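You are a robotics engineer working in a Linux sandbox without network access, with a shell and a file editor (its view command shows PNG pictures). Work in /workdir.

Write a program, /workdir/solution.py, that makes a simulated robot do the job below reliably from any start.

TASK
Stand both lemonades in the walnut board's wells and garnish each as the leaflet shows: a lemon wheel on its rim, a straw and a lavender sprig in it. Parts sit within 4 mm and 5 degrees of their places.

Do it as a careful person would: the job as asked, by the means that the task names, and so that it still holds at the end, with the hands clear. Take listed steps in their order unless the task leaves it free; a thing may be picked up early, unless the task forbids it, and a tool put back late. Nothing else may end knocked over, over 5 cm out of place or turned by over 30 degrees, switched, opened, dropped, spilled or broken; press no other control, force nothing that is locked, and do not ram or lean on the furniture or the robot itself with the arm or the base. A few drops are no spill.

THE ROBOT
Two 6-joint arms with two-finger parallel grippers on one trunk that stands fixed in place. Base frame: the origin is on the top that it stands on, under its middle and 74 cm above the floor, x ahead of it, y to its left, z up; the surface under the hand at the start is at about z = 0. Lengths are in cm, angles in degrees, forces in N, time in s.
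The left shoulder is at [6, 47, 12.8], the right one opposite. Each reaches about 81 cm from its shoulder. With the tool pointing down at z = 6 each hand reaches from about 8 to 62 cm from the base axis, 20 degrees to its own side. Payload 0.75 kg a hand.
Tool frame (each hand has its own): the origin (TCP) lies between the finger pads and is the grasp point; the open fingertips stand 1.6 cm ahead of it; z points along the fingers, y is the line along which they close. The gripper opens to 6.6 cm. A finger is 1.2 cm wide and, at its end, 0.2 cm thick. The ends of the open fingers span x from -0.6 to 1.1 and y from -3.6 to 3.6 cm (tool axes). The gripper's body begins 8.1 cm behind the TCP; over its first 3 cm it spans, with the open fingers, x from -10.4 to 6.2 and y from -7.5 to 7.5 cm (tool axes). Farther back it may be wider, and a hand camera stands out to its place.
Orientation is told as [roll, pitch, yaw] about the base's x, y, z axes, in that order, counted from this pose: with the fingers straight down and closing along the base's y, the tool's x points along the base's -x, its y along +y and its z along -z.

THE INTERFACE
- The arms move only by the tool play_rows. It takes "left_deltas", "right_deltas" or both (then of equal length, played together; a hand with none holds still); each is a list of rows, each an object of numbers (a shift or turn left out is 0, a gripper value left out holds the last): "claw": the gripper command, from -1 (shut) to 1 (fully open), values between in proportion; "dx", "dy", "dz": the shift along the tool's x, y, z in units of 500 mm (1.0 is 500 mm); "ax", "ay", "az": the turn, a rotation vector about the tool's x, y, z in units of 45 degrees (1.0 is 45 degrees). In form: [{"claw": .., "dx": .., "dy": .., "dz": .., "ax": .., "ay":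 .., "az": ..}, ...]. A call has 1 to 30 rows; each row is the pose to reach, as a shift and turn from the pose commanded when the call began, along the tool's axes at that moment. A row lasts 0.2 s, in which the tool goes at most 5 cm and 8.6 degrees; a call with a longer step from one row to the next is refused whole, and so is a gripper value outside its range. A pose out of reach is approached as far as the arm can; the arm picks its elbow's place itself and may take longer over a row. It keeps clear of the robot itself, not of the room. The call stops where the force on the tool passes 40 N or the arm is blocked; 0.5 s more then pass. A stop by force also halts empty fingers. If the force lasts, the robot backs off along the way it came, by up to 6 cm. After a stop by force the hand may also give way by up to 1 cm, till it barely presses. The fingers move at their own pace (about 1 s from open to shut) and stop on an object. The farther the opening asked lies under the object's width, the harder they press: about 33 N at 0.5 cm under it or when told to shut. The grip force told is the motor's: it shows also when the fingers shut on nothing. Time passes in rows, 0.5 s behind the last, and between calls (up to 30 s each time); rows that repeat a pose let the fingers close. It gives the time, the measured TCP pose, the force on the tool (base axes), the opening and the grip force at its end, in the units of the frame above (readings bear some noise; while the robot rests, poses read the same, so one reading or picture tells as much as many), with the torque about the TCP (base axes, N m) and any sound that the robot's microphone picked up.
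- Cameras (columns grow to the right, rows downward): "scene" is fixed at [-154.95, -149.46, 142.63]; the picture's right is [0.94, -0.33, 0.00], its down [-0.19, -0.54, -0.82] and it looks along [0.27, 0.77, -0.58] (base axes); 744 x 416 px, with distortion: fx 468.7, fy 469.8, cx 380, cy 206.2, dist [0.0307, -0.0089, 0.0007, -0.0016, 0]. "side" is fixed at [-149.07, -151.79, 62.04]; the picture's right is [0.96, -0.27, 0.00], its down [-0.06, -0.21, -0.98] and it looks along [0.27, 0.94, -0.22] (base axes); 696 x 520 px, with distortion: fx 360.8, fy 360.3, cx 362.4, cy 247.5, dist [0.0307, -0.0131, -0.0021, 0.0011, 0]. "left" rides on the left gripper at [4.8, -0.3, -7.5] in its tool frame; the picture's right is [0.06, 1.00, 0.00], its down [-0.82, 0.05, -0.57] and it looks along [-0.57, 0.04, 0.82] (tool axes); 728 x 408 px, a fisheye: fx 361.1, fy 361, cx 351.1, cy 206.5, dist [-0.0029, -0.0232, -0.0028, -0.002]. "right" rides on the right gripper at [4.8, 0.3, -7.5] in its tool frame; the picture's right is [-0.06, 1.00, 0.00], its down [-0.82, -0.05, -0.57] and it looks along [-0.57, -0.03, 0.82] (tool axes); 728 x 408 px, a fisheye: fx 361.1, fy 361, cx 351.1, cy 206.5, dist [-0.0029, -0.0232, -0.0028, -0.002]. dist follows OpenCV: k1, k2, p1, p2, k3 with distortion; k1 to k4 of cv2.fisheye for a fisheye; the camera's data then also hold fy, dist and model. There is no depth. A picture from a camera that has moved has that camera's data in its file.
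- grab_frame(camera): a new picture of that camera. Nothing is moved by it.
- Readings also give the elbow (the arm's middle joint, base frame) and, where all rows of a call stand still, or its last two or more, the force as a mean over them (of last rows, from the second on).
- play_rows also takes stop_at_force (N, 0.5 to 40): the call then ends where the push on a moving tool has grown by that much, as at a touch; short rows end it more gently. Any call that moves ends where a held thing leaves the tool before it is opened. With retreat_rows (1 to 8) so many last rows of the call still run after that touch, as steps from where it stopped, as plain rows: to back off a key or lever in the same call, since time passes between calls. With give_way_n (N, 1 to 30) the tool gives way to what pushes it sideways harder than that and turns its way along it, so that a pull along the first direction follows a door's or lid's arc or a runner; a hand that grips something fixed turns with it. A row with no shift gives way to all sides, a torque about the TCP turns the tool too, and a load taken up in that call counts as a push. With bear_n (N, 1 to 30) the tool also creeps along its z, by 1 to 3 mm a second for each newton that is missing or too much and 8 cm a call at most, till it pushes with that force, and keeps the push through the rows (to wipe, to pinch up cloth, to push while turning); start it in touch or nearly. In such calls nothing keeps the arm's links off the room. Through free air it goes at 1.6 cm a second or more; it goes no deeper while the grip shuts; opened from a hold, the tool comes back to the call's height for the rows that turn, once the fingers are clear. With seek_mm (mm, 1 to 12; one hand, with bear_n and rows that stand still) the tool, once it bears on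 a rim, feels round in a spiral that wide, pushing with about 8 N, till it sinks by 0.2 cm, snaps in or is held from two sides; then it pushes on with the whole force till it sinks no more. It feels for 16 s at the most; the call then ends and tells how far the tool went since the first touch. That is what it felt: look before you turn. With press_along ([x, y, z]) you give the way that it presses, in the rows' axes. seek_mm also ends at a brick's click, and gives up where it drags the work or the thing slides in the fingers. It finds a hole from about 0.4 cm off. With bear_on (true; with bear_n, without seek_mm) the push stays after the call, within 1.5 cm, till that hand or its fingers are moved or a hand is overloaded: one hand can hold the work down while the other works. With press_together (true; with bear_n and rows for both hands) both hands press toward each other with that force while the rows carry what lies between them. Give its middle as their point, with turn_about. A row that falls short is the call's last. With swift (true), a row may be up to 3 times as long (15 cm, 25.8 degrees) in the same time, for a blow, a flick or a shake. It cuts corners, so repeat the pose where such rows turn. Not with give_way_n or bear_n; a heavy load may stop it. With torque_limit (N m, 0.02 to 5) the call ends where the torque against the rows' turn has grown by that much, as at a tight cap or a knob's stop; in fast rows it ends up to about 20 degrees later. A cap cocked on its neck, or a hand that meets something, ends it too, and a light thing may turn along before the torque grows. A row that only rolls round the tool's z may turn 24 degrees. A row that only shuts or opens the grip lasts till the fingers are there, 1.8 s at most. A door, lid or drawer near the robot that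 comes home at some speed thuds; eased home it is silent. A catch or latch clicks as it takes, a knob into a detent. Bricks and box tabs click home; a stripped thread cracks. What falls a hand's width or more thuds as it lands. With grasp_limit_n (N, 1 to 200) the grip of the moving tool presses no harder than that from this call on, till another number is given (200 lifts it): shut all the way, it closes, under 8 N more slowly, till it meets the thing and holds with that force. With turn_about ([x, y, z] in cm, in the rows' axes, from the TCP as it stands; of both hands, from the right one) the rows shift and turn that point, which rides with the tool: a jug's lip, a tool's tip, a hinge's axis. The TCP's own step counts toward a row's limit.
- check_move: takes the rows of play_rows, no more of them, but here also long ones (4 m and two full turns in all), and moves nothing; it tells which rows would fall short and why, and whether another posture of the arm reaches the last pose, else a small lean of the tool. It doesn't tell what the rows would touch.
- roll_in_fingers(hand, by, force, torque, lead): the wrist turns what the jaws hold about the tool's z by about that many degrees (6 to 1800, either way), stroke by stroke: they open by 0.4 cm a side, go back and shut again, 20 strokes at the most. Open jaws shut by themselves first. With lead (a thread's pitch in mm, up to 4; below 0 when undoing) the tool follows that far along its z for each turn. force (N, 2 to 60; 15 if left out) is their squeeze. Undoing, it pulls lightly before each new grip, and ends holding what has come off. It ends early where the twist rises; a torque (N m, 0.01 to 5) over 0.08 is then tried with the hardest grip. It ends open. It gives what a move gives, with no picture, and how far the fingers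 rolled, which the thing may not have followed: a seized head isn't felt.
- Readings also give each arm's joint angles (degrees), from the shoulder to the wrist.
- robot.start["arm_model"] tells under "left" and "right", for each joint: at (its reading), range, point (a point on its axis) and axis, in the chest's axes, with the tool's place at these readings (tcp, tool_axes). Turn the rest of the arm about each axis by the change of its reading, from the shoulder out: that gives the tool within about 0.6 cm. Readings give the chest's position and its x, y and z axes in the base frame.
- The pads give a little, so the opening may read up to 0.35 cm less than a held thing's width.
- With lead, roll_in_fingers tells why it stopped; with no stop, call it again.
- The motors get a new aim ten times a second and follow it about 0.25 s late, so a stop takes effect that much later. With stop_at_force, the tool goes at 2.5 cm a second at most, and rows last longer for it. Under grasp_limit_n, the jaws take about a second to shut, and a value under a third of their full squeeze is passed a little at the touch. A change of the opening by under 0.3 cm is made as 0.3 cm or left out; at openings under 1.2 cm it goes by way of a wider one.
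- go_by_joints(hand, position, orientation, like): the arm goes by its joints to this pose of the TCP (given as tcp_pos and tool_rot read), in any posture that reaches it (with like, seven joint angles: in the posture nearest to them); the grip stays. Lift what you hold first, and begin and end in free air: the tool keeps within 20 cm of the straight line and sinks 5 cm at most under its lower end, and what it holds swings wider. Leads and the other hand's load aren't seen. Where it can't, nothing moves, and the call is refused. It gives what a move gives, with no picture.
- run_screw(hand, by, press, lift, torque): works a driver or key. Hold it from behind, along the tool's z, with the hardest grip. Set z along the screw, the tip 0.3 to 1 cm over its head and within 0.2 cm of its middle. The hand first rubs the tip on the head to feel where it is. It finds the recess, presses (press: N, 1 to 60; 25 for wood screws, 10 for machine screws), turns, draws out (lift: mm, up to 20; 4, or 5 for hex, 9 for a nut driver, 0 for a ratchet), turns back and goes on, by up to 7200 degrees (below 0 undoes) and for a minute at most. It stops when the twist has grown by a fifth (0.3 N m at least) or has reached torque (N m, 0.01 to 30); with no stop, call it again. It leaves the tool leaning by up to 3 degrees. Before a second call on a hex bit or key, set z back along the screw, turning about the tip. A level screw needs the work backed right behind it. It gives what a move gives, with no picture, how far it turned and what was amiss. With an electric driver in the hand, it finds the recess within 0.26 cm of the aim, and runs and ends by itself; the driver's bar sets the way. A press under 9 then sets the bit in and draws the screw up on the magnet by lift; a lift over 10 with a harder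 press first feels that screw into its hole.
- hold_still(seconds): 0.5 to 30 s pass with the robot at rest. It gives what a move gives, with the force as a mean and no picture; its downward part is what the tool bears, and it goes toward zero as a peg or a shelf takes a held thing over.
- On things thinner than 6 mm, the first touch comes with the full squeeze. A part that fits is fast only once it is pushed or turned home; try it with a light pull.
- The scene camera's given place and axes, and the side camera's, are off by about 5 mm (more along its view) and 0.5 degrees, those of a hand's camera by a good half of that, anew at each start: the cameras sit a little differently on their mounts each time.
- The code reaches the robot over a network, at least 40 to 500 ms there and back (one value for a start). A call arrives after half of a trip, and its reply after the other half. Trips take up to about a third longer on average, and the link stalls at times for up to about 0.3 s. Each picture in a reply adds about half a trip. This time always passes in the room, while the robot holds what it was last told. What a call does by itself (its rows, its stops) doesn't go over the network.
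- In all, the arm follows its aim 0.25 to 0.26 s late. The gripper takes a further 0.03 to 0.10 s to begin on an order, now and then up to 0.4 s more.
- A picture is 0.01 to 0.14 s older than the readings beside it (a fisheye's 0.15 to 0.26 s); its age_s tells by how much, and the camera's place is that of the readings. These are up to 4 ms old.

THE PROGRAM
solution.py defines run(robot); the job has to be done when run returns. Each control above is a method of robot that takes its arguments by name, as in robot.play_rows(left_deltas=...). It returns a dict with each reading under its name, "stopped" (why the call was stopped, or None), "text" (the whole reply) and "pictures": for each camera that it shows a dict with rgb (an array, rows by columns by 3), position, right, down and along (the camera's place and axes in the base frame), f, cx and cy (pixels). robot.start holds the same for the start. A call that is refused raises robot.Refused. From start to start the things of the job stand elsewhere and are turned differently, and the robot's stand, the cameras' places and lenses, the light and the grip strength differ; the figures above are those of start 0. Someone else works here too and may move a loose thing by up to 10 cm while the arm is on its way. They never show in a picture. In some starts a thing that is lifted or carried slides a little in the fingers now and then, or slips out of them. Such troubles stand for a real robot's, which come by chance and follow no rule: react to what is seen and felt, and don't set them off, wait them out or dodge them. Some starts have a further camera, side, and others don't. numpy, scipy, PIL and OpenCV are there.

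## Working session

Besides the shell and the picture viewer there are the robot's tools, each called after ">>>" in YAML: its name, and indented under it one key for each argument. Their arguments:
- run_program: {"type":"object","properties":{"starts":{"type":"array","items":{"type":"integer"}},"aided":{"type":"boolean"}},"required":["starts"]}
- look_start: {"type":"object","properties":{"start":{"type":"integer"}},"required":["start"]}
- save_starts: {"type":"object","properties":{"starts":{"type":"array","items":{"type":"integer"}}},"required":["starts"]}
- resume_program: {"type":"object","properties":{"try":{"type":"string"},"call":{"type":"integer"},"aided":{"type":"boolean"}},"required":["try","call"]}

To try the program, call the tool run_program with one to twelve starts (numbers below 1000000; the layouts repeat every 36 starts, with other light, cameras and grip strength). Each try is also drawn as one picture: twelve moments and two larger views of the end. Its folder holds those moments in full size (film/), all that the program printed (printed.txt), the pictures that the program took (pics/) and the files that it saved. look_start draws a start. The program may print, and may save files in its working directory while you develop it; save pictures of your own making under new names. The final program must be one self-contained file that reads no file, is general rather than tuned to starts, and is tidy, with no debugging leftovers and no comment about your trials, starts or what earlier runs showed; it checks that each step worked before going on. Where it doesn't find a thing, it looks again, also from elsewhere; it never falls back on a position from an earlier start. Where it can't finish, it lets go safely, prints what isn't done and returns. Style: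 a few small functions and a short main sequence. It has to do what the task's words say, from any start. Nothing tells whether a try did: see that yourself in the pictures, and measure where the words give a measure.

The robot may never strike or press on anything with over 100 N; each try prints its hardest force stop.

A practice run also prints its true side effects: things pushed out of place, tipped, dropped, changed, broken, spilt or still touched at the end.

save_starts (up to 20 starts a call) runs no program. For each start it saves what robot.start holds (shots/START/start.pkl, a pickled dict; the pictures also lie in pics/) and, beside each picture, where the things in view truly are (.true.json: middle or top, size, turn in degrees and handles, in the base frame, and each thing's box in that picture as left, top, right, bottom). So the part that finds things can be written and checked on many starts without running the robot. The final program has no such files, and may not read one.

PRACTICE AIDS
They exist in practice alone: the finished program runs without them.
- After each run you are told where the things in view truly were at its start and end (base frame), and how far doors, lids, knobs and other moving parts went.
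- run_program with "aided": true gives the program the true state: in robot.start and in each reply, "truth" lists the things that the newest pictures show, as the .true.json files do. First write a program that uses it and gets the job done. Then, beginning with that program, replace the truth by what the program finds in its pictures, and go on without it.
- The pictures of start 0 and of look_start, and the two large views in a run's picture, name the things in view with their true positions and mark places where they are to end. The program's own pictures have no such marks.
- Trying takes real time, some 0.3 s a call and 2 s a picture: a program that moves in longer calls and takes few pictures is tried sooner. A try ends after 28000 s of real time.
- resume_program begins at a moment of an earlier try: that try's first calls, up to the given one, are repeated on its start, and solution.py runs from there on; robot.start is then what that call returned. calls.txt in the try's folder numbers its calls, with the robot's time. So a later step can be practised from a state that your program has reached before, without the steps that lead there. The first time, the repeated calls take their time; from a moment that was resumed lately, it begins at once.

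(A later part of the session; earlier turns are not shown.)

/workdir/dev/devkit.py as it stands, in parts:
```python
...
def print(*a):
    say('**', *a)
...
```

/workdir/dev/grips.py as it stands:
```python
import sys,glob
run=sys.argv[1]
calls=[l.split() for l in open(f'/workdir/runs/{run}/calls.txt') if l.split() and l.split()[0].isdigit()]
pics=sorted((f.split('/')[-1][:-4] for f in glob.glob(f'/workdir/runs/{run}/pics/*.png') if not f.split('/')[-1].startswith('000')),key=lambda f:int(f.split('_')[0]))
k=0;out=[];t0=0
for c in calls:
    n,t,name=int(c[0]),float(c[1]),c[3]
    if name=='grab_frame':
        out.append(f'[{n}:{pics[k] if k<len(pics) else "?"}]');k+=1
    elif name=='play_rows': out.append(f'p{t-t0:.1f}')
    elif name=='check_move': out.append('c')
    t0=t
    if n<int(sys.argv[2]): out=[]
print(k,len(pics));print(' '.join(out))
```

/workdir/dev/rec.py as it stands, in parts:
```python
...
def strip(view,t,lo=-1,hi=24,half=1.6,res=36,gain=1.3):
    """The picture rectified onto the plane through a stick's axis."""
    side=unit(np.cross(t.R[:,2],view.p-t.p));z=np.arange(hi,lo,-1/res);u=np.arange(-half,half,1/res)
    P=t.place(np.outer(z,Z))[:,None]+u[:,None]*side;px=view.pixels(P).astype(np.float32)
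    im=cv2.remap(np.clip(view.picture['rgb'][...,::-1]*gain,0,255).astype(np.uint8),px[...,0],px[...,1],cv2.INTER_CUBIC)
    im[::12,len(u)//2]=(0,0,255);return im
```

>>> run_program:
  starts: [37,41,43,44,51,55,56,62,66,67,68,70]

```text
start 37: the program ran to its end; ended at 2174 s after 1190 calls; force stops 0; side effects: none; picture: runs/093_start37/film.png
truly, at the start (base frame, cm): walnut serving board middle [15.5, -6.9, 0.9], turned -90.0 degrees; slim lemonade glass middle [7.0, 14.1, 7.5], turned -61.0 degrees; slit lemon wheel middle [7.3, -26.2, 3.2], turned -4.0 degrees; copper straw middle [23.4, -28.9, 10.6], turned -108.0 degrees; cut lavender sprig middle [27.2, 5.2, 11.2], turned -105.0 degrees; slim lemonade glass middle [7.8, 25.9, 7.5], turned -58.0 degrees; slit lemon wheel middle [6.9, -31.8, 3.2], turned -4.0 degrees; copper straw middle [21.7, -34.2, 10.6], turned -108.0 degrees; cut lavender sprig middle [33.3, 17.7, 11.2], turned -90.0 degrees; bamboo straw holder middle [22.6, -31.5, 2.5], turned -108.0 degrees; steel garnish dish middle [10.4, -29.2, 1.8], turned -94.0 degrees; leaflet middle [44.4, -11.8, 13.3], turned -98.0 degrees; white bud vase middle [32.2, 20.0, 3.5], turned -88.0 degrees
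truly, at the end (base frame, cm): walnut serving board middle [15.5, -6.9, 0.9], turned -90.0 degrees; slim lemonade glass middle [15.6, -0.9, 8.3], turned -62.0 degrees; slit lemon wheel middle [15.6, 1.8, 15.4], turned -90.0 degrees; copper straw middle [16.4, -12.4, 12.0], turned -101.0 degrees; cut lavender sprig middle [15.0, -1.7, 13.5], turned -149.0 degrees; slim lemonade glass middle [15.7, -13.1, 8.3], turned -59.0 degrees; slit lemon wheel middle [15.7, -15.8, 15.4], turned 90.0 degrees; copper straw middle [16.2, -1.3, 12.0], turned -45.0 degrees; cut lavender sprig middle [15.1, -12.5, 13.5], turned -59.0 degrees; bamboo straw holder middle [22.6, -31.5, 2.5], turned -108.0 degrees; steel garnish dish middle [10.4, -29.2, 1.8], turned -94.0 degrees; white bud vase middle [32.2, 20.0, 3.5], turned -88.0 degrees; leaflet middle [44.4, -11.8, 13.3], turned -98.0 degrees; white bud vase middle [27.2, 7.8, 3.5], turned -104.0 degrees
the straw is not where it was
the left lavender sprig is not in its place

start 41: the program ran to its end; ended at 1639 s after 935 calls; force stops 0; side effects: none; picture: runs/093_start41/film.png
truly, at the start (base frame, cm): walnut serving board middle [19.0, -1.5, 0.9], turned -74.0 degrees; slim lemonade glass middle [15.9, 17.1, 7.5], turned -84.0 degrees; slit lemon wheel middle [5.9, -21.8, 3.2], turned 5.0 degrees; copper straw middle [25.4, -20.8, 10.6], turned -117.0 degrees; cut lavender sprig middle [35.0, 20.7, 11.2], turned -93.0 degrees; slim lemonade glass middle [1.3, 22.1, 7.5], turned -53.0 degrees; slit lemon wheel middle [6.3, -27.4, 3.2], turned 5.0 degrees; copper straw middle [22.9, -25.8, 10.6], turned -117.0 degrees; cut lavender sprig middle [16.8, 27.2, 11.2], turned -103.0 degrees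; white bud vase middle [34.5, 23.2, 3.5], turned -92.0 degrees; leaflet middle [44.5, -9.1, 13.3], turned -94.0 degrees; bamboo straw holder middle [24.1, -23.3, 2.5], turned -117.0 degrees; white bud vase middle [16.2, 29.7, 3.5], turned -101.0 degrees; steel garnish dish middle [9.4, -24.3, 1.8], turned -85.0 degrees
truly, at the end (base frame, cm): walnut serving board middle [19.0, -1.5, 0.9], turned -74.0 degrees; slim lemonade glass middle [17.2, 4.4, 8.3], turned -176.0 degrees; slit lemon wheel middle [21.5, -9.9, 15.4], turned -73.0 degrees; copper straw middle [21.5, -6.6, 12.0], turned -95.0 degrees; cut lavender sprig middle [16.6, 3.6, 13.5], turned -9.0 degrees; slim lemonade glass middle [20.7, -7.3, 8.3], turned -18.0 degrees; slit lemon wheel middle [16.4, 6.9, 15.4], turned 107.0 degrees; copper straw middle [17.9, 3.9, 12.0], turned -79.0 degrees; cut lavender sprig middle [20.2, -7.0, 13.5], turned -44.0 degrees; white bud vase middle [16.2, 29.7, 3.5], turned -101.0 degrees; bamboo straw holder middle [23.9, -23.2, 2.5], turned -119.0 degrees; steel garnish dish middle [9.5, -24.3, 1.8], turned -86.0 degrees; white bud vase middle [34.5, 23.2, 3.5], turned -92.0 degrees

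start 43: the program ran to its end; ended at 2289 s after 1215 calls; force stops 0; side effects: none; picture: runs/093_start43/film.png
truly, at the start (base frame, cm): walnut serving board middle [16.0, 1.9, 0.9], turned -77.0 degrees; slim lemonade glass middle [2.0, 10.3, 7.5], turned -110.0 degrees; slit lemon wheel middle [14.5, -26.0, 3.2], turned 17.0 degrees; copper straw middle [38.9, -18.8, 10.6], turned -91.0 degrees; cut lavender sprig middle [34.3, 7.5, 11.2], turned -97.0 degrees; slim lemonade glass middle [14.0, 22.7, 7.5], turned -75.0 degrees; slit lemon wheel middle [16.2, -31.3, 3.2], turned 17.0 degrees; copper straw middle [38.8, -24.4, 10.6], turned -91.0 degrees; cut lavender sprig middle [24.8, 24.9, 11.2], turned -124.0 degrees; white bud vase middle [34.0, 10.0, 3.5], turned -96.0 degrees; bamboo straw holder middle [38.8, -21.6, 2.5], turned -91.0 degrees; leaflet middle [50.3, 7.6, 13.3], turned -85.0 degrees; steel garnish dish middle [18.6, -27.7, 1.8], turned -73.0 degrees; white bud vase middle [25.2, 27.4, 3.5], turned -122.0 degrees
truly, at the end (base frame, cm): walnut serving board middle [16.0, 1.9, 0.9], turned -77.0 degrees; slim lemonade glass middle [14.6, 7.7, 8.3], turned -96.0 degrees; slit lemon wheel middle [13.9, 10.4, 15.4], turned 102.0 degrees; copper straw middle [18.1, -3.6, 12.0], turned -63.0 degrees; cut lavender sprig middle [16.7, -3.8, 13.5], turned -69.0 degrees; slim lemonade glass middle [17.5, -4.1, 8.3], turned -79.0 degrees; slit lemon wheel middle [18.1, -6.8, 15.4], turned 104.0 degrees; copper straw middle [15.3, 7.1, 12.0], turned -21.0 degrees; cut lavender sprig middle [14.0, 7.1, 13.5], turned -94.0 degrees; white bud vase middle [25.2, 27.4, 3.5], turned -122.0 degrees; steel garnish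 dish middle [18.6, -27.7, 1.8], turned -73.0 degrees; bamboo straw holder middle [38.8, -21.6, 2.5], turned -91.0 degrees; white bud vase middle [34.0, 10.0, 3.5], turned -96.0 degrees
the right straw is not in its place
the right lavender sprig is not in its place

start 44: the program ran to its end; ended at 1686 s after 1000 calls; force stops 0; side effects: none; picture: runs/093_start44/film.png
truly, at the start (base frame, cm): walnut serving board middle [23.8, 0.3, 0.9], turned -67.0 degrees; slim lemonade glass middle [0.2, 19.8, 7.5], turned -96.0 degrees; slit lemon wheel middle [9.9, -24.8, 3.2], turned -30.0 degrees; copper straw middle [28.0, -19.5, 10.6], turned -118.0 degrees; cut lavender sprig middle [27.7, 19.5, 11.2], turned -91.0 degrees; slim lemonade glass middle [9.9, 24.4, 7.5], turned -85.0 degrees; slit lemon wheel middle [7.1, -29.6, 3.2], turned -30.0 degrees; copper straw middle [25.3, -24.4, 10.6], turned -118.0 degrees; cut lavender sprig middle [15.9, 31.7, 11.2], turned -108.0 degrees; bamboo straw holder middle [26.7, -22.0, 2.5], turned -118.0 degrees; leaflet middle [47.2, 5.1, 13.3], turned -93.0 degrees; white bud vase middle [27.1, 22.0, 3.5], turned -90.0 degrees; steel garnish dish middle [11.4, -28.9, 1.8], turned -120.0 degrees; white bud vase middle [15.5, 34.3, 3.5], turned -106.0 degrees
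truly, at the end (base frame, cm): walnut serving board middle [23.8, 0.3, 0.9], turned -67.0 degrees; slim lemonade glass middle [26.2, -5.1, 8.3], turned -33.0 degrees; slit lemon wheel middle [27.2, -7.7, 15.4], turned -68.0 degrees; copper straw middle [26.6, -4.2, 12.0], turned -95.0 degrees; cut lavender sprig middle [25.4, -4.8, 13.5], turned -11.0 degrees; slim lemonade glass middle [21.6, 6.0, 8.3], turned -104.0 degrees; slit lemon wheel middle [20.7, 8.5, 15.4], turned 111.0 degrees; copper straw middle [22.4, 5.6, 12.0], turned -94.0 degrees; cut lavender sprig middle [21.1, 5.4, 13.5], turned -12.0 degrees; white bud vase middle [15.6, 34.3, 3.5], turned -106.0 degrees; steel garnish dish middle [11.4, -28.9, 1.8], turned -120.0 degrees; white bud vase middle [27.1, 21.9, 3.5], turned -90.0 degrees; bamboo straw holder middle [26.7, -22.0, 2.5], turned -118.0 degrees

start 51: the program ran to its end; ended at 1973 s after 1111 calls; force stops 0; side effects: none; picture: runs/093_start51/film.png
truly, at the start (base frame, cm): walnut serving board middle [16.4, -4.0, 0.9], turned -78.0 degrees; slim lemonade glass middle [-2.9, 16.0, 7.5], turned -58.0 degrees; slit lemon wheel middle [-0.7, -28.0, 3.2], turned 30.0 degrees; copper straw middle [18.1, -30.7, 10.6], turned -86.0 degrees; cut lavender sprig middle [8.7, 19.2, 11.2], turned -125.0 degrees; slim lemonade glass middle [9.8, 33.2, 7.5], turned -86.0 degrees; slit lemon wheel middle [2.1, -32.8, 3.2], turned 30.0 degrees; copper straw middle [18.6, -36.3, 10.6], turned -86.0 degrees; cut lavender sprig middle [25.4, 17.8, 11.2], turned -102.0 degrees; bamboo straw holder middle [18.4, -33.5, 2.5], turned -86.0 degrees; white bud vase middle [24.9, 20.3, 3.5], turned -100.0 degrees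; white bud vase middle [9.6, 21.6, 3.5], turned -124.0 degrees; steel garnish dish middle [3.6, -28.7, 1.8], turned -60.0 degrees
truly, at the end (base frame, cm): walnut serving board middle [16.4, -4.0, 0.9], turned -78.0 degrees; slim lemonade glass middle [17.9, -9.9, 8.3], turned -30.0 degrees; slit lemon wheel middle [14.6, 4.5, 15.4], turned 102.0 degrees; copper straw middle [16.0, 1.3, 12.0], turned 13.0 degrees; cut lavender sprig middle [14.7, 1.2, 13.5], turned -27.0 degrees; slim lemonade glass middle [15.1, 1.8, 8.3], turned 145.0 degrees; slit lemon wheel middle [18.7, -12.5, 15.4], turned -83.0 degrees; copper straw middle [18.3, -9.3, 12.0], turned -5.0 degrees; cut lavender sprig middle [17.1, -9.7, 13.5], turned -83.0 degrees; bamboo straw holder middle [18.4, -33.5, 2.5], turned -86.0 degrees; white bud vase middle [9.6, 21.6, 3.5], turned -124.0 degrees; white bud vase middle [24.9, 20.3, 3.5], turned -100.0 degrees; steel garnish dish middle [3.6, -28.7, 1.8], turned -60.0 degrees
the right lavender sprig is not in its place

start 55: the program ran to its end; ended at 2093 s after 1229 calls; force stops 0; side effects: gn sprig1 broken; picture: runs/093_start55/film.png
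truly, at the start (base frame, cm): walnut serving board middle [15.2, 1.0, 0.9], turned -78.0 degrees; slim lemonade glass middle [10.3, 20.0, 7.5], turned -84.0 degrees; slit lemon wheel middle [9.9, -22.2, 3.2], turned 3.0 degrees; copper straw middle [31.9, -20.9, 10.6], turned -124.0 degrees; cut lavender sprig middle [30.3, 12.6, 11.2], turned -73.0 degrees; slim lemonade glass middle [8.1, 29.7, 7.5], turned -120.0 degrees; slit lemon wheel middle [10.1, -27.8, 3.2], turned 3.0 degrees; copper straw middle [28.7, -25.5, 10.6], turned -124.0 degrees; cut lavender sprig middle [27.1, 26.6, 11.2], turned -85.0 degrees; white bud vase middle [28.9, 14.7, 3.5], turned -72.0 degrees; bamboo straw holder middle [30.3, -23.2, 2.5], turned -124.0 degrees; leaflet middle [48.3, 12.8, 13.3], turned -80.0 degrees; steel garnish dish middle [13.3, -24.8, 1.8], turned -87.0 degrees; white bud vase middle [25.8, 28.8, 3.5], turned -83.0 degrees
truly, at the end (base frame, cm): walnut serving board middle [15.2, 1.0, 0.9], turned -78.0 degrees; slim lemonade glass middle [16.4, -5.1, 8.3], turned -63.0 degrees; slit lemon wheel middle [16.9, -7.7, 15.4], turned 102.0 degrees; copper straw middle [17.0, -4.2, 12.0], turned -105.0 degrees; cut lavender sprig middle [15.9, -4.6, 13.5], turned -22.0 degrees; slim lemonade glass middle [14.0, 6.7, 8.3], turned -146.0 degrees; slit lemon wheel middle [13.3, 9.3, 15.4], turned 102.0 degrees; copper straw middle [14.7, 6.4, 12.0], turned -74.0 degrees; cut lavender sprig middle [13.6, 6.1, 13.5], turned -15.0 degrees; white bud vase middle [25.8, 28.8, 3.5], turned -83.0 degrees; steel garnish dish middle [13.3, -24.8, 1.8], turned -87.0 degrees; bamboo straw holder middle [30.3, -23.2, 2.5], turned -124.0 degrees; white bud vase middle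 [28.9, 14.7, 3.5], turned -72.0 degrees
the left lavender sprig is not in its place
the right lavender sprig is not in its place

start 56: the program ran to its end; ended at 2515 s after 1240 calls; force stops 0; side effects: none; picture: runs/093_start56/film.png
truly, at the start (base frame, cm): walnut serving board middle [14.0, -3.1, 0.9], turned -86.0 degrees; slim lemonade glass middle [-2.8, 14.1, 7.5], turned -98.0 degrees; slit lemon wheel middle [-0.1, -23.3, 3.2], turned -5.0 degrees; copper straw middle [14.8, -22.3, 10.6], turned -86.0 degrees; cut lavender sprig middle [24.4, 9.1, 11.2], turned -95.0 degrees; slim lemonade glass middle [9.5, 19.6, 7.5], turned -100.0 degrees; slit lemon wheel middle [-0.6, -28.9, 3.2], turned -5.0 degrees; copper straw middle [15.1, -27.9, 10.6], turned -86.0 degrees; cut lavender sprig middle [20.7, 26.3, 11.2], turned -128.0 degrees; leaflet middle [42.7, -8.4, 13.3], turned -81.0 degrees; white bud vase middle [24.0, 11.6, 3.5], turned -94.0 degrees; bamboo straw holder middle [14.9, -25.1, 2.5], turned -86.0 degrees; white bud vase middle [21.3, 28.8, 3.5], turned -126.0 degrees; steel garnish dish middle [3.0, -26.4, 1.8], turned -95.0 degrees
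truly, at the end (base frame, cm): walnut serving board middle [14.0, -3.2, 0.9], turned -86.0 degrees; slim lemonade glass middle [13.6, 2.6, 8.3], turned -69.0 degrees; slit lemon wheel middle [14.6, -12.0, 15.4], turned -87.0 degrees; copper straw middle [15.3, -8.4, 12.0], turned -95.0 degrees; cut lavender sprig middle [14.0, -8.7, 13.5], turned -34.0 degrees; slim lemonade glass middle [14.5, -9.3, 8.3], turned -89.0 degrees; slit lemon wheel middle [13.4, 5.3, 15.4], turned -85.0 degrees; copper straw middle [14.1, 2.2, 12.0], turned -89.0 degrees; cut lavender sprig middle [12.9, 2.0, 13.5], turned -37.0 degrees; white bud vase middle [21.3, 28.8, 3.5], turned -126.0 degrees; bamboo straw holder middle [15.1, -25.0, 2.5], turned -88.0 degrees; steel garnish dish middle [3.0, -26.4, 1.8], turned -95.0 degrees; white bud vase middle [24.0, 11.6, 3.5], turned -94.0 degrees; leaflet middle [42.7, -8.4, 13.3], turned -81.0 degrees
the left lavender sprig is not in its place
the left lavender sprig is not in its place

start 62: the program ran to its end; ended at 1957 s after 1056 calls; force stops 0; side effects: none; picture: runs/093_start62/film.png
truly, at the start (base frame, cm): walnut serving board middle [24.1, -0.6, 0.9], turned -60.0 degrees; slim lemonade glass middle [5.6, 20.5, 7.5], turned -103.0 degrees; slit lemon wheel middle [6.8, -23.1, 3.2], turned 12.0 degrees; copper straw middle [33.1, -21.2, 10.6], turned -114.0 degrees; cut lavender sprig middle [20.3, 20.7, 11.2], turned -82.0 degrees; slim lemonade glass middle [10.8, 30.9, 7.5], turned -82.0 degrees; slit lemon wheel middle [8.0, -28.6, 3.2], turned 12.0 degrees; copper straw middle [30.8, -26.4, 10.6], turned -114.0 degrees; cut lavender sprig middle [29.7, 21.7, 11.2], turned -94.0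 degrees; bamboo straw holder middle [32.0, -23.8, 2.5], turned -114.0 degrees; leaflet middle [50.5, -7.2, 13.3], turned -93.0 degrees; white bud vase middle [28.8, 24.1, 3.5], turned -92.0 degrees; white bud vase middle [19.3, 23.1, 3.5], turned -81.0 degrees; steel garnish dish middle [10.6, -25.2, 1.8], turned -78.0 degrees
truly, at the end (base frame, cm): walnut serving board middle [24.1, -0.6, 0.9], turned -60.0 degrees; slim lemonade glass middle [27.0, -5.9, 8.3], turned -75.0 degrees; slit lemon wheel middle [28.5, -8.1, 15.4], turned 121.0 degrees; copper straw middle [27.4, -5.1, 12.0], turned -92.0 degrees; cut lavender sprig middle [20.7, 3.8, 13.5], turned -9.0 degrees; slim lemonade glass middle [20.9, 4.4, 8.3], turned -101.0 degrees; slit lemon wheel middle [19.5, 6.8, 15.4], turned -60.0 degrees; copper straw middle [21.8, 4.5, 12.0], turned -72.0 degrees; cut lavender sprig middle [26.2, -5.6, 13.5], turned -43.0 degrees; white bud vase middle [19.3, 23.1, 3.5], turned -81.0 degrees; white bud vase middle [28.8, 24.0, 3.5], turned -92.0 degrees; steel garnish dish middle [10.6, -25.2, 1.8], turned -78.0 degrees; bamboo straw holder middle [32.0, -23.8, 2.5], turned -114.0 degrees
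the lavender sprig is not where it was
the fingers have missed the lavender sprig

start 66: the program ran to its end; ended at 1779 s after 1073 calls; force stops 0; side effects: none; picture: runs/093_start66/film.png
truly, at the start (base frame, cm): walnut serving board middle [21.5, -1.9, 0.9], turned -77.0 degrees; slim lemonade glass middle [3.1, 10.6, 7.5], turned -122.0 degrees; slit lemon wheel middle [1.9, -21.8, 3.2], turned 7.0 degrees; copper straw middle [26.4, -21.7, 10.6], turned -99.0 degrees; cut lavender sprig middle [22.3, 22.3, 11.2], turned -88.0 degrees; slim lemonade glass middle [2.6, 20.7, 7.5], turned -112.0 degrees; slit lemon wheel middle [2.5, -27.4, 3.2], turned 7.0 degrees; copper straw middle [25.5, -27.2, 10.6], turned -99.0 degrees; cut lavender sprig middle [34.7, 30.6, 11.2], turned -71.0 degrees; leaflet middle [45.5, -9.9, 13.3], turned -83.0 degrees; bamboo straw holder middle [26.0, -24.4, 2.5], turned -99.0 degrees; white bud vase middle [21.5, 24.8, 3.5], turned -87.0 degrees; white bud vase middle [32.9, 32.5, 3.5], turned -69.0 degrees; steel garnish dish middle [5.5, -24.2, 1.8], turned -83.0 degrees
truly, at the end (base frame, cm): walnut serving board middle [21.5, -1.9, 0.9], turned -77.0 degrees; slim lemonade glass middle [20.2, 3.8, 8.3], turned -99.0 degrees; slit lemon wheel middle [19.5, 6.4, 15.4], turned -75.0 degrees; copper straw middle [23.5, -7.0, 12.0], turned -81.0 degrees; cut lavender sprig middle [20.0, 3.1, 13.5], turned -3.0 degrees; slim lemonade glass middle [22.9, -7.9, 8.3], turned -82.0 degrees; slit lemon wheel middle [23.6, -10.5, 15.4], turned -77.0 degrees; copper straw middle [21.3, 3.4, 12.0], turned -56.0 degrees; cut lavender sprig middle [22.2, -7.4, 13.5], turned -30.0 degrees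; white bud vase middle [21.5, 24.8, 3.5], turned -87.0 degrees; bamboo straw holder middle [26.0, -24.4, 2.5], turned -99.0 degrees; white bud vase middle [32.9, 32.5, 3.5], turned -69.0 degrees; steel garnish dish middle [5.5, -24.2, 1.8], turned -83.0 degrees
the right straw is not in its place

start 67: the program ran to its end; ended at 2297 s after 1114 calls; force stops 0; side effects: none; picture: runs/093_start67/film.png
truly, at the start (base frame, cm): walnut serving board middle [21.2, -9.4, 0.9], turned -101.0 degrees; slim lemonade glass middle [7.9, 12.9, 7.5], turned -107.0 degrees; slit lemon wheel middle [1.4, -25.6, 3.2], turned 12.0 degrees; copper straw middle [35.7, -32.8, 10.6], turned -122.0 degrees; cut lavender sprig middle [20.9, 12.2, 11.2], turned -78.0 degrees; slim lemonade glass middle [0.9, 21.7, 7.5], turned -79.0 degrees; slit lemon wheel middle [2.5, -31.1, 3.2], turned 12.0 degrees; copper straw middle [32.8, -37.5, 10.6], turned -122.0 degrees; cut lavender sprig middle [22.4, 23.6, 11.2], turned -80.0 degrees; bamboo straw holder middle [34.2, -35.2, 2.5], turned -122.0 degrees; white bud vase middle [20.9, 25.7, 3.5], turned -78.0 degrees; white bud vase middle [19.7, 14.5, 3.5], turned -76.0 degrees; steel garnish dish middle [5.2, -27.7, 1.8], turned -78.0 degrees
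truly, at the end (base frame, cm): walnut serving board middle [21.2, -9.4, 0.9], turned -101.0 degrees; slim lemonade glass middle [22.4, -3.5, 8.3], turned -81.0 degrees; slit lemon wheel middle [23.0, -0.9, 15.4], turned -100.0 degrees; copper straw middle [20.9, -14.8, 12.0], turned -81.0 degrees; cut lavender sprig middle [19.4, -14.6, 13.5], turned -52.0 degrees; slim lemonade glass middle [20.0, -15.3, 8.3], turned -48.0 degrees; slit lemon wheel middle [19.5, -18.0, 15.4], turned -100.0 degrees; copper straw middle [22.8, -4.1, 12.0], turned -61.0 degrees; cut lavender sprig middle [21.5, -4.1, 13.5], turned 173.0 degrees; white bud vase middle [20.9, 25.7, 3.5], turned -78.0 degrees; bamboo straw holder middle [34.2, -35.2, 2.5], turned -122.0 degrees; steel garnish dish middle [5.4, -27.7, 1.8], turned -78.0 degrees; white bud vase middle [19.7, 14.5, 3.5], turned -77.0 degrees
the right arm falls short of its aim
the left lavender sprig is not in its place

start 68: the program ran to its end; ended at 2493 s after 1220 calls; force stops 0; side effects: none; picture: runs/093_start68/film.png
truly, at the start (base frame, cm): walnut serving board middle [16.8, 0.1, 0.9], turned -108.0 degrees; slim lemonade glass middle [8.6, 24.7, 7.5], turned -104.0 degrees; slit lemon wheel middle [4.1, -23.8, 3.2], turned 27.0 degrees; copper straw middle [23.2, -19.1, 10.6], turned -55.0 degrees; cut lavender sprig middle [30.6, 19.3, 11.2], turned -86.0 degrees; slim lemonade glass middle [15.0, 34.8, 7.5], turned -80.0 degrees; slit lemon wheel middle [6.7, -28.8, 3.2], turned 27.0 degrees; copper straw middle [26.4, -23.7, 10.6], turned -55.0 degrees; cut lavender sprig middle [23.8, 25.0, 11.2], turned -102.0 degrees; leaflet middle [47.6, 8.2, 13.3], turned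 -81.0 degrees; bamboo straw holder middle [24.8, -21.4, 2.5], turned -55.0 degrees; white bud vase middle [29.8, 21.7, 3.5], turned -85.0 degrees; white bud vase middle [23.2, 27.5, 3.5], turned -100.0 degrees; steel garnish dish middle [8.4, -24.7, 1.8], turned -63.0 degrees
truly, at the end (base frame, cm): walnut serving board middle [16.8, 0.1, 0.9], turned -108.0 degrees; slim lemonade glass middle [14.8, -5.6, 8.3], turned -90.0 degrees; slit lemon wheel middle [13.9, -8.2, 15.4], turned 72.0 degrees; copper straw middle [15.7, -5.3, 12.0], turned -113.0 degrees; cut lavender sprig middle [14.5, -5.0, 13.5], turned -68.0 degrees; slim lemonade glass middle [18.8, 5.7, 8.3], turned 24.0 degrees; slit lemon wheel middle [19.7, 8.3, 15.4], turned -108.0 degrees; copper straw middle [19.1, 5.0, 12.0], turned -32.0 degrees; cut lavender sprig middle [17.6, 5.6, 13.5], turned -33.0 degrees; white bud vase middle [23.2, 27.5, 3.5], turned -100.0 degrees; bamboo straw holder middle [24.8, -21.4, 2.5], turned -55.0 degrees; steel garnish dish middle [8.4, -24.7, 1.8], turned -63.0 degrees; white bud vase middle [29.8, 21.7, 3.5], turned -85.0 degrees
the right lavender sprig is not in its place
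the right straw is not in its place

start 70: the program ran to its end; ended at 2010 s after 1230 calls; force stops 0; side effects: none; picture: runs/093_start70/film.png
truly, at the start (base frame, cm): walnut serving board middle [21.8, 0.8, 0.9], turned -92.0 degrees; slim lemonade glass middle [4.3, 12.4, 7.5], turned -83.0 degrees; slit lemon wheel middle [3.9, -24.2, 3.2], turned 23.0 degrees; copper straw middle [24.6, -25.4, 10.6], turned -124.0 degrees; cut lavender sprig middle [16.1, 21.2, 11.2], turned -70.0 degrees; slim lemonade glass middle [18.8, 36.1, 7.5], turned -57.0 degrees; slit lemon wheel middle [6.1, -29.3, 3.2], turned 23.0 degrees; copper straw middle [21.5, -30.1, 10.6], turned -124.0 degrees; cut lavender sprig middle [28.1, 33.9, 11.2], turned -120.0 degrees; leaflet middle [50.1, 8.0, 13.3], turned -85.0 degrees; bamboo straw holder middle [23.1, -27.7, 2.5], turned -124.0 degrees; white bud vase middle [14.7, 23.3, 3.5], turned -69.0 degrees; white bud vase middle [28.3, 36.4, 3.5], turned -118.0 degrees; steel garnish dish middle [8.1, -25.4, 1.8], turned -67.0 degrees
truly, at the end (base frame, cm): walnut serving board middle [21.8, 0.8, 0.9], turned -92.0 degrees; slim lemonade glass middle [21.6, -5.2, 8.3], turned -54.0 degrees; slit lemon wheel middle [21.5, -7.9, 15.4], turned 89.0 degrees; copper straw middle [22.6, 6.2, 12.0], turned -102.0 degrees; cut lavender sprig middle [21.2, -4.8, 13.5], turned -90.0 degrees; slim lemonade glass middle [21.9, 6.8, 8.3], turned -92.0 degrees; slit lemon wheel middle [22.0, 9.5, 15.4], turned -92.0 degrees; copper straw middle [22.4, -4.6, 12.0], turned -67.0 degrees; cut lavender sprig middle [21.2, 6.4, 13.5], turned -96.0 degrees; white bud vase middle [28.3, 36.4, 3.5],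 turned -118.0 degrees; bamboo straw holder middle [23.1, -27.7, 2.5], turned -124.0 degrees; white bud vase middle [14.7, 23.3, 3.5], turned -69.0 degrees; steel garnish dish middle [8.1, -25.4, 1.8], turned -66.0 degrees
the right lavender sprig is not in its place
the right straw is not in its place
```

```bash
cd /workdir; cat dev/tol.py; cat > /tmp/r93.txt <<'EOF'
37: 15.5 -6.9 -90 | 15.6 -0.9, 15.6 1.8 -90, 16.2 -1.3, 15.0 -1.7 13.5 | 15.7 -13.1, 15.7 -15.8 90, 16.4 -12.4, 15.1 -12.5 13.5
41: 19.0 -1.5 -74 | 17.2 4.4, 16.4 6.9 107, 17.9 3.9, 16.6 3.6 13.5 | 20.7 -7.3, 21.5 -9.9 -73, 21.5 -6.6, 20.2 -7.0 13.5
43: 16.0 1.9 -77 | 14.6 7.7, 13.9 10.4 102, 15.3 7.1, 14.0 7.1 13.5 | 17.5 -4.1, 18.1 -6.8 104, 18.1 -3.6, 16.7 -3.8 13.5
44: 23.8 0.3 -67 | 21.6 6.0, 20.7 8.5 111, 22.4 5.6, 21.1 5.4 13.5 | 26.2 -5.1, 27.2 -7.7 -68, 26.6 -4.2, 25.4 -4.8 13.5
51: 16.4 -4.0 -78 | 15.1 1.8, 14.6 4.5 102, 16.0 1.3, 14.7 1.2 13.5 | 17.9 -9.9, 18.7 -12.5 -83, 18.3 -9.3, 17.1 -9.7 13.5
55: 15.2 1.0 -78 | 14.0 6.7, 13.3 9.3 102, 14.7 6.4, 13.6 6.1 13.5 | 16.4 -5.1, 16.9 -7.7 102, 17.0 -4.2, 15.9 -4.6 13.5
56: 14.0 -3.2 -86 | 13.6 2.6, 13.4 5.3 -85, 14.1 2.2, 12.9 2.0 13.5 | 14.5 -9.3, 14.6 -12.0 -87, 15.3 -8.4, 14.0 -8.7 13.5
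62: 24.1 -0.6 -60 | 20.9 4.4, 19.5 6.8 -60, 21.8 4.5, 20.7 3.8 13.5 | 27.0 -5.9, 28.5 -8.1 121, 27.4 -5.1, 26.2 -5.6 13.5
66: 21.5 -1.9 -77 | 20.2 3.8, 19.5 6.4 -75, 21.3 3.4, 20.0 3.1 13.5 | 22.9 -7.9, 23.6 -10.5 -77, 23.5 -7.0, 22.2 -7.4 13.5
67: 21.2 -9.4 -101 | 22.4 -3.5, 23.0 -0.9 -100, 22.8 -4.1, 21.5 -4.1 13.5 | 20.0 -15.3, 19.5 -18.0 -100, 20.9 -14.8, 19.4 -14.6 13.5
68: 16.8 0.1 -108 | 18.8 5.7, 19.7 8.3 -108, 19.1 5.0, 17.6 5.6 13.5 | 14.8 -5.6, 13.9 -8.2 72, 15.7 -5.3, 14.5 -5.0 13.5
70: 21.8 0.8 -92 | 21.9 6.8, 22.0 9.5 -92, 22.6 6.2, 21.2 6.4 13.5 | 21.6 -5.2, 21.5 -7.9 89, 22.4 -4.6, 21.2 -4.8 13.5
EOF
python3 dev/tol.py < /tmp/r93.txt
```

```text
"""usage: tol.py < lines 'start: bx by byaw | glass x y, wheel x y yaw, straw x y, sprig x y z | (same for other well)'"""
import sys, numpy as np
for line in sys.stdin:
    if not line.strip(): continue
    name, rest = line.split(':'); b, *wells = [np.array(p.replace(',', ' ').split(), float) for p in rest.split('|')]
    a = np.radians(b[2]); ax = np.array([np.cos(a), np.sin(a)]); out = []
    for w in wells:
        g = w[:2]; o = ax * np.sign((g - b[:2]) @ ax); back = np.array([-ax[1], ax[0]]); back *= np.sign(back[0]); c = b[:2] + 6 * o
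        d = lambda p, u, v, base: np.linalg.norm(p - base - u * o - v * back)
        out.append('gl %.2f wh %.2f/%.2f %+d st %.2f/%.2f sp %.2f/%.2f z%.1f' % (d(g, 0, 0, c), d(w[2:4], 2.8, 0, g), d(w[2:4], 2.8, 0, c), (w[4] - b[2] + 90) % 180 - 90,
            d(w[5:7], -.6, .7, g), d(w[5:7], -.6, .7, c), d(w[7:9], -.6, -.7, g), d(w[7:9], -.6, -.7, c), w[9]))
    print(name, ' || '.join(out))
37 gl 0.10 wh 0.10/0.14 +0 st 0.22/0.20 sp 0.22/0.28 z13.5 || gl 0.28 wh 0.10/0.22 +0 st 0.10/0.22 sp 0.10/0.36 z13.5
41 gl 0.20 wh 0.19/0.18 +1 st 0.18/0.28 sp 0.10/0.26 z13.5 || gl 0.06 wh 0.10/0.10 +1 st 0.30/0.35 sp 0.35/0.40 z13.5
43 gl 0.07 wh 0.08/0.14 -1 st 0.21/0.28 sp 0.15/0.14 z13.5 || gl 0.22 wh 0.04/0.17 +1 st 0.25/0.44 sp 0.13/0.33 z13.5
44 gl 0.23 wh 0.21/0.35 -2 st 0.14/0.09 sp 0.24/0.41 z13.5 || gl 0.14 wh 0.10/0.11 -1 st 0.07/0.20 sp 0.08/0.20 z13.5
51 gl 0.09 wh 0.09/0.11 +0 st 0.11/0.13 sp 0.21/0.12 z13.5 || gl 0.25 wh 0.26/0.48 -5 st 0.21/0.19 sp 0.24/0.38 z13.5
55 gl 0.18 wh 0.18/0.32 +0 st 0.18/0.07 sp 0.21/0.21 z13.5 || gl 0.24 wh 0.16/0.16 +0 st 0.17/0.06 sp 0.31/0.31 z13.5
56 gl 0.19 wh 0.09/0.28 +1 st 0.28/0.22 sp 0.06/0.14 z13.5 || gl 0.14 wh 0.13/0.03 -1 st 0.29/0.26 sp 0.25/0.33 z13.5
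62 gl 0.28 wh 0.02/0.30 +0 st 0.27/0.22 sp 0.29/0.12 z13.5 || gl 0.14 wh 0.25/0.12 +1 st 0.12/0.17 sp 0.17/0.03 z13.5
66 gl 0.15 wh 0.15/0.28 +2 st 0.28/0.35 sp 0.35/0.41 z13.5 || gl 0.16 wh 0.15/0.12 +0 st 0.17/0.10 sp 0.14/0.19 z13.5
67 gl 0.06 wh 0.16/0.18 +1 st 0.21/0.18 sp 0.17/0.14 z13.5 || gl 0.06 wh 0.06/0.04 +1 st 0.11/0.06 sp 0.04/0.09 z13.5
68 gl 0.18 wh 0.07/0.25 +0 st 0.20/0.04 sp 0.43/0.25 z13.5 || gl 0.15 wh 0.07/0.19 +0 st 0.07/0.11 sp 0.26/0.18 z13.5
70 gl 0.11 wh 0.10/0.14 +0 st 0.03/0.09 sp 0.18/0.20 z13.5 || gl 0.01 wh 0.10/0.09 +1 st 0.08/0.09 sp 0.36/0.37 z13.5
```

```bash
cd /workdir; cp /tmp/r93.txt dev/r93.txt; cat > dev/signed.py <<'EOF'
import sys, numpy as np
np.set_printoptions(precision=2,suppress=True,linewidth=200,floatmode='fixed',sign='+')
A=[[],[]]
for line in sys.stdin:
    if not line.strip(): continue
    name, rest = line.split(':'); b, *wells = [np.array(p.replace(',', ' ').split(), float) for p in rest.split('|')]
    a = np.radians(b[2]); ax = np.array([np.cos(a), np.sin(a)]);out=[]
    for i,w in enumerate(wells):
        g = w[:2]; o = ax * np.sign((g - b[:2]) @ ax); back = np.array([-ax[1], ax[0]]); back *= np.sign(back[0]); c = b[:2] + 6 * o
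        M=np.array([o,back]);e=np.r_[M@(g-c),M@(w[2:4]-g)-[2.8,0],M@(w[5:7]-g)-[-.6,.7],M@(w[7:9]-g)-[-.6,-.7]];A[i].append(e);out.append(e)
    print(name,*out)
for a in A: print('mean',np.mean(a,0),'sd',np.std(a,0))
EOF
python3 dev/signed.py < dev/r93.txt; python3 dev/grips.py 093_start55 760 | cut -c1-4200
```

```text
37 [+0.00 +0.10 -0.10 +0.00 +0.20 -0.10 -0.20 +0.10] [+0.20 +0.20 -0.10 -0.00 -0.10 -0.00 +0.00 +0.10]
41 [+0.17 -0.10 -0.18 -0.08 -0.07 -0.16 -0.00 -0.10] [+0.04 +0.04 -0.08 +0.05 +0.15 +0.26 +0.17 +0.30]
43 [-0.03 -0.06 -0.01 -0.07 -0.14 -0.15 +0.15 -0.02] [+0.18 +0.11 -0.03 -0.02 +0.25 -0.00 +0.13 -0.01]
44 [+0.11 +0.20 -0.15 +0.15 -0.08 -0.12 +0.24 +0.01] [-0.09 +0.10 -0.02 -0.10 -0.07 +0.02 +0.01 +0.08]
51 [-0.06 -0.07 -0.06 +0.07 -0.08 +0.08 +0.10 +0.18] [+0.08 +0.24 -0.09 +0.24 +0.10 -0.18 +0.24 -0.04]
55 [-0.18 +0.01 -0.11 -0.14 +0.16 -0.08 +0.10 +0.18] [+0.22 -0.09 -0.15 -0.05 -0.16 +0.07 +0.01 +0.31]
56 [-0.19 +0.01 -0.09 -0.01 +0.17 -0.23 +0.05 -0.04] [+0.12 +0.07 -0.10 -0.09 -0.24 +0.16 -0.03 +0.24]
62 [-0.07 -0.27 -0.02 -0.01 +0.24 +0.13 +0.18 +0.23] [+0.04 -0.14 -0.14 +0.20 +0.11 +0.05 -0.06 +0.16]
66 [-0.15 +0.02 -0.11 -0.10 -0.04 +0.28 -0.04 +0.35] [+0.16 +0.01 -0.11 +0.10 -0.14 +0.09 -0.04 +0.13]
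67 [+0.02 +0.05 -0.13 +0.09 +0.09 -0.19 -0.16 -0.07] [+0.02 -0.05 -0.05 +0.02 -0.06 +0.09 +0.03 -0.02]
68 [-0.06 +0.17 -0.05 +0.05 +0.03 -0.20 +0.13 -0.41] [+0.04 -0.14 -0.05 -0.05 +0.04 +0.06 +0.12 +0.23]
70 [-0.00 -0.11 -0.10 +0.01 +0.02 +0.02 +0.18 +0.01] [+0.00 +0.01 -0.10 -0.01 -0.03 +0.08 +0.21 +0.29]
mean [-0.04 -0.00 -0.09 -0.00 +0.04 -0.06 +0.06 +0.04] sd [+0.10 +0.12 +0.05 +0.08 +0.12 +0.15 +0.13 +0.19]
mean [+0.08 +0.03 -0.09 +0.02 -0.01 +0.06 +0.07 +0.15] sd [+0.09 +0.12 +0.04 +0.10 +0.14 +0.10 +0.10 +0.12]
289 289
[761:820_left] p2.6 [764:823_left] p4.3 p3.1 p1.9 c p3.3 [771:830_right] c p6.3 [775:834_right] c p4.1 p3.9 [780:839_right] [782:841_left] c p3.3 p1.5 c p3.9 [789:848_left] c p4.7 [793:852_left] p2.1 c p2.1 [798:857_left] p2.4 [801:861_left] p1.9 [804:864_left] p1.9 p2.6 p4.3 c p5.5 p1.9 c p5.9 [814:874_right] [816:876_left] c p5.3 [820:880_right] [822:882_left] c p2.6 [826:886_right] [828:888_left] c p5.1 [832:892_right] [834:894_left] c p4.6 p4.8 [839:899_right] [841:901_left] c p2.9 [845:905_right] [847:908_left] c p3.3 p3.6 p2.3 p1.3 p5.7 p1.3 p3.1 p3.1 p3.0 [859:920_left] p1.8 [862:923_left] p2.4 [865:926_left] p2.6 [868:929_left] p3.4 [871:932_left] p1.9 [874:935_left] p2.5 [877:938_left] p4.3 p3.3 p2.0 c p3.7 [884:945_right] c p4.7 [888:949_right] c p3.9 [892:954_right] [894:956_left] c p3.1 [898:960_right] c p4.2 [902:964_right] c p3.7 [906:968_right] c p6.3 c p3.3 p1.6 c p3.7 [915:977_left] c p3.7 [919:981_left] p2.1 c p4.3 p4.3 [925:987_left] p2.3 [928:990_left] p1.9 [931:993_left] p1.9 p1.3 p2.5 p6.5 c p3.5 [939:1002_right] [941:1004_left] c p6.2 [945:1008_right] [947:1010_left] c p4.1 [951:1014_right] [953:1016_left] [955:1018_left] c p4.3 c p3.9 p1.9 c p4.9 [964:1027_right] [966:1029_left] c p5.0 [970:1033_right] [972:1035_left] c p1.9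 [976:1039_right] [978:1041_left] c p6.1 p5.9 [983:1046_right] [985:1048_left] c p3.5 [989:1052_right] [991:1054_left] c p2.7 [995:1059_right] [997:1061_left] c p3.5 p3.8 p2.4 p5.7 p1.3 p2.2 p2.7 [1007:1071_left] p1.9 [1010:1074_left] p2.6 [1013:1077_left] p4.4 p3.1 p1.9 c p5.3 [1020:1084_right] c p4.4 [1024:1088_right] c p4.1 [1028:1092_right] [1030:1094_left] c p4.0 [1034:1098_left] c p4.9 [1038:1102_left] c p4.4 [1042:1106_left] [1044:1108_right] c p1.5 [1048:1113_left] c p6.1 [1052:1117_left] c p3.3 [1056:1121_left] [1058:1123_right] c p3.2 [1062:1127_left] c p4.4 [1066:1131_left] c p5.1 p5.0 [1071:1136_left] c p4.1 c p5.3 p1.6 c p3.7 [1080:1145_right] c p4.7 [1084:1149_right] p2.1 c p4.5 p4.4 [1090:1155_right] p2.2 [1093:1158_right] p1.9 [1096:1161_right] p1.9 p2.7 p6.5 c p3.5 [1103:1169_left] [1105:1171_right] c p6.7 [1109:1175_left] [1111:1177_right] c p4.6 p4.6 [1116:1182_left] [1118:1184_right] [1120:1186_right] c p3.4 c p5.5 p1.9 c p3.3 [1129:1195_left] [1131:1197_right] c p4.6 [1135:1201_left] [1137:1203_right] c p5.3 [1141:1207_left] [1143:1209_right] c p2.1 [1147:1213_left] [1149:1215_right] c p1.7 [1153:1219_left] [1155:1221_right] c p4.4 [1159:1225_left] [1161:1227_right] c p3.3 p3.6 p2.3 p1.3 p1.4 p5.8 p1.3 p2.5 p2.7 [1173:1240_right] p1.7 [1176:1243_right] p2.4 [1179:1246_right] p4.1 p3.1 p2.0 c p4.3 [1186:1253_left] c p5.1 [1190:1257_left] c p2.8 [1194:1261_left] [1196:1263_right] c p2.4 [1200:1267_right] c p4.7 p4.5 [1205:1272_right] c p3.5 [1209:1276_right] [1211:1278_left] c p3.1 [1215:1282_left] c p4.6 [1219:1286_left] c p5.2 [1223:1290_left] [1225:1293_right] c p3.2 c p6.3
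```

```bash
cd /workdir; for r in runs/06[2-9]_* runs/07[0-2]_*; do echo "== $r $(wc -l < $r/solution.py)"; cut -c1-330 $r/printed.txt | head -8; [ $(wc -l < $r/solution.py) -lt 80 ] && tail -6 $r/solution.py | cut -c1-200; done 2>/dev/null | head -170
```

```text
== runs/062_start40 26
2.99/0.1 w38.9
1.0 | 2 | 0.84/26.8! 0.84/26.9 w28.7 > w33.9 | 0.93/3.3 0.93/2.7 w30.3 > w33.5 | 1.01/1.5 1.04/1.8 w32.2 > w33.3
0.95 | 2 | 0.90/4.0 0.90/3.4 w28.4 > w34.3 | 0.81/28.5 0.81/28.3 w28.6 > w33.7 | 0.96/2.1 0.96/1.9 w30.9 > w34.5
0.9 | 2 | 0.81/31.9! 0.81/31.7 w28.3 > w33.4 | 1.28/0.4! 0.96/2.1 w28.0 > w19.8 | 0.78/30.3 0.78/29.9 w28.3 > w34.1
0.85 | 3 | 0.96/4.0! 0.96/3.6 w29.9 > w33.6 | 1.19/0.0! 0.87/5.3 w29.0 > w33.6 | 1.25/0.1! 0.90/4.3 w29.0 > w33.6
0.75 | 3 | 0.81/22.9 0.81/22.8 w28.5 > w33.1 | 0.78/28.0 0.78/28.0 w27.7 > w33.3 | 0.81/22.5 0.81/23.0 w28.2 > w32.7
0 | 3 | 0.87/3.6 0.87/3.6 w28.4 > w33.8 | 0.81/22.7 0.81/22.4 w28.0 > w33.8 | 0.81/23.1 0.81/22.4 w28.4 > w33.4
    print(see())
    for want, limit in ((1.0, 2), (0.95, 2), (0.9, 2), (0.85, 3), (0.75, 3), (0, 3)):
        out = []
        for rep in range(3):
            b = raw([want] * 4, limit); c = see(); raw([3]); out.append(b + ' ' + c + ' > ' + see().split()[1])
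        print(want, limit, *out, sep=' | ')
== runs/063_start40 23
2.99/0.0 w39.6
0.84/16.7 0.84/17.3 w28.1 | 0.87/16.1 0.87/16.2 w28.3 | 0.84/17.7 0.84/17.5 w27.6 | 0.84/20.0 0.84/20.3 w28.6 | 0.84/21.8 0.84/21.7 w28.8 | 0.84/21.3 0.84/21.7 w29.6 | 
    n = 12; ims += [0 * ims[0]] * (-len(ims) % n)
    cv2.imwrite("v.png", np.vstack([np.hstack(ims[i:i + n]) for i in range(0, len(ims), n)]))
def script(raw, see, go):
    go(0, 0, 0.7); print(see())
    for rep in range(6):
        b = raw([0.75] * 8, 200); c = see(); raw([3]); print(b, c, end=' | ')
== runs/064_start40 23
2.99/0.1 w38.9
0.93/3.3 0.93/3.2 w29.5 3.04/0.2 w33.5 | 
    n = 12; ims += [0 * ims[0]] * (-len(ims) % n)
    cv2.imwrite("v.png", np.vstack([np.hstack(ims[i:i + n]) for i in range(0, len(ims), n)]))
def script(raw, see, go):
    print(see())
    for rep in range(1):
        b = raw([0] * 8, 3); c = see(); raw([3]); print(b, c, see(), end=' | ')
== runs/065_start40 24
0.84/22.0
0.87/15.9 | 0.84/17.9 | 0.84/17.9 | 0.84/14.3 | 0.84/16.0 | 3.04/0.1 w32.9
    cv2.imwrite("v.png", np.vstack([np.hstack(ims[i:i + n]) for i in range(0, len(ims), n)]))
def script(raw, see, go):
    print(raw([0] * 8, 3)); raw([3])
    for rep in range(5):
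        print(raw([0.75] * 8, 200), end=' | '); raw([3])
    print(see())
== runs/066_start40 22
0.84/19.8 0.84/20.0 w28.0
3.04/0.1 w33.5
    script(raw, see, go)
    n = 12; ims += [0 * ims[0]] * (-len(ims) % n)
    cv2.imwrite("v.png", np.vstack([np.hstack(ims[i:i + n]) for i in range(0, len(ims), n)]))
def script(raw, see, go):
    raw([3.3] * 4); raw([2.8] * 4)
    print(raw([0] * 8, 2), see()); raw([3]); print(see())
== runs/067_start40 15
spin [40.67, 21.19, 21.38] [21.2, -35.6, -1.7] None
0.84/16.4 | 0.84/13.4 | 0.84/15.5 | 0.84/16.6 | 
        r = robot.play_rows(left_deltas=rows + rows[-1:], turn_about=[0.35, 0, 1.05]); print('spin', r['left_tcp_pos'], r['left_tool_rot'], r['stopped'])
    script(raw, spin)
def script(raw, spin):
    spin(25)
    for rep in range(4):
        print(raw([0.75] * 8, 200), end=' | '); raw([3])
== runs/068_start40 15
spin [40.98, 21.47, 21.12] [-2.1, -31.6, -34.5] None
0.84/16.2 | 0.87/14.2 | 0.84/17.2 | 0.84/14.6 | 
        r = robot.play_rows(left_deltas=rows + rows[-1:], turn_about=[0.35, 0, 1.05]); print('spin', r['left_tcp_pos'], r['left_tool_rot'], r['stopped'])
    script(raw, spin)
def script(raw, spin):
    spin(-25)
    for rep in range(4):
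        print(raw([0.75] * 8, 200), end=' | '); raw([3])
== runs/069_start40 14
spin [40.67, 21.19, 21.38] [21.2, -35.6, -1.7] None
0.84/16.4
spin [40.96, 21.58, 21.14] [-2.2, -32.0, -34.9] None
0.87/12.3
        rows = [dict(zip(("ax", "ay", "az"), (np.array([-0.826, 0.03, -0.562]) * a / 45).tolist())) for a in np.linspace(0, by, n + 1)[1:]]
        r = robot.play_rows(left_deltas=rows + rows[-1:], turn_about=[0.35, 0, 1.05]); print('spin', r['left_tcp_pos'], r['left_tool_rot'], r['stopped'])
    script(raw, spin)
def script(raw, spin):
    spin(25); print(raw([0.75] * 8, 200)); raw([3])
    spin(-50); print(raw([0.75] * 8, 200)); raw([3])
== runs/070_start40 13
spin [40.67, 21.19, 21.38] [21.2, -35.6, -1.7] None
0.75/32.7
0.75/33.2
        n = int(abs(by) // 5) + 1
        rows = [dict(zip(("ax", "ay", "az"), (np.array([-0.826, 0.03, -0.562]) * a / 45).tolist())) for a in np.linspace(0, by, n + 1)[1:]]
        r = robot.play_rows(left_deltas=rows + rows[-1:], turn_about=[0.35, 0, 1.05]); print('spin', r['left_tcp_pos'], r['left_tool_rot'], r['stopped'])
    script(raw, spin)
def script(raw, spin):
    spin(25); print(raw([0] * 8, 200)); raw([3]); print(raw([0] * 8, 200)); raw([3])
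== runs/071_start40 13
spin [40.59, 21.43, 21.47] [12.7, -33.0, -13.5] None
0.84/16.1
        n = int(abs(by) // 5) + 1
        rows = [dict(zip(("ax", "ay", "az"), (np.array([-0.826, 0.03, -0.562]) * a / 45).tolist())) for a in np.linspace(0, by, n + 1)[1:]]
        r = robot.play_rows(left_deltas=rows + rows[-1:], turn_about=[0.35, 0, 1.05]); print('spin', r['left_tcp_pos'], r['left_tool_rot'], r['stopped'])
    script(raw, spin)
def script(raw, spin):
    spin(7); print(raw([0.75] * 8, 200))
== runs/072_start40 13
spin [40.89, 21.32, 21.12] [6.7, -31.6, -22.6] None
0.84/15.9
        n = int(abs(by) // 5) + 1
        rows = [dict(zip(("ax", "ay", "az"), (np.array([-0.826, 0.03, -0.562]) * a / 45).tolist())) for a in np.linspace(0, by, n + 1)[1:]]
        r = robot.play_rows(left_deltas=rows + rows[-1:], turn_about=[0.35, 0, 1.05]); print('spin', r['left_tcp_pos'], r['left_tool_rot'], r['stopped'])
    script(raw, spin)
def script(raw, spin):
    spin(-7); print(raw([0.75] * 8, 200))
```

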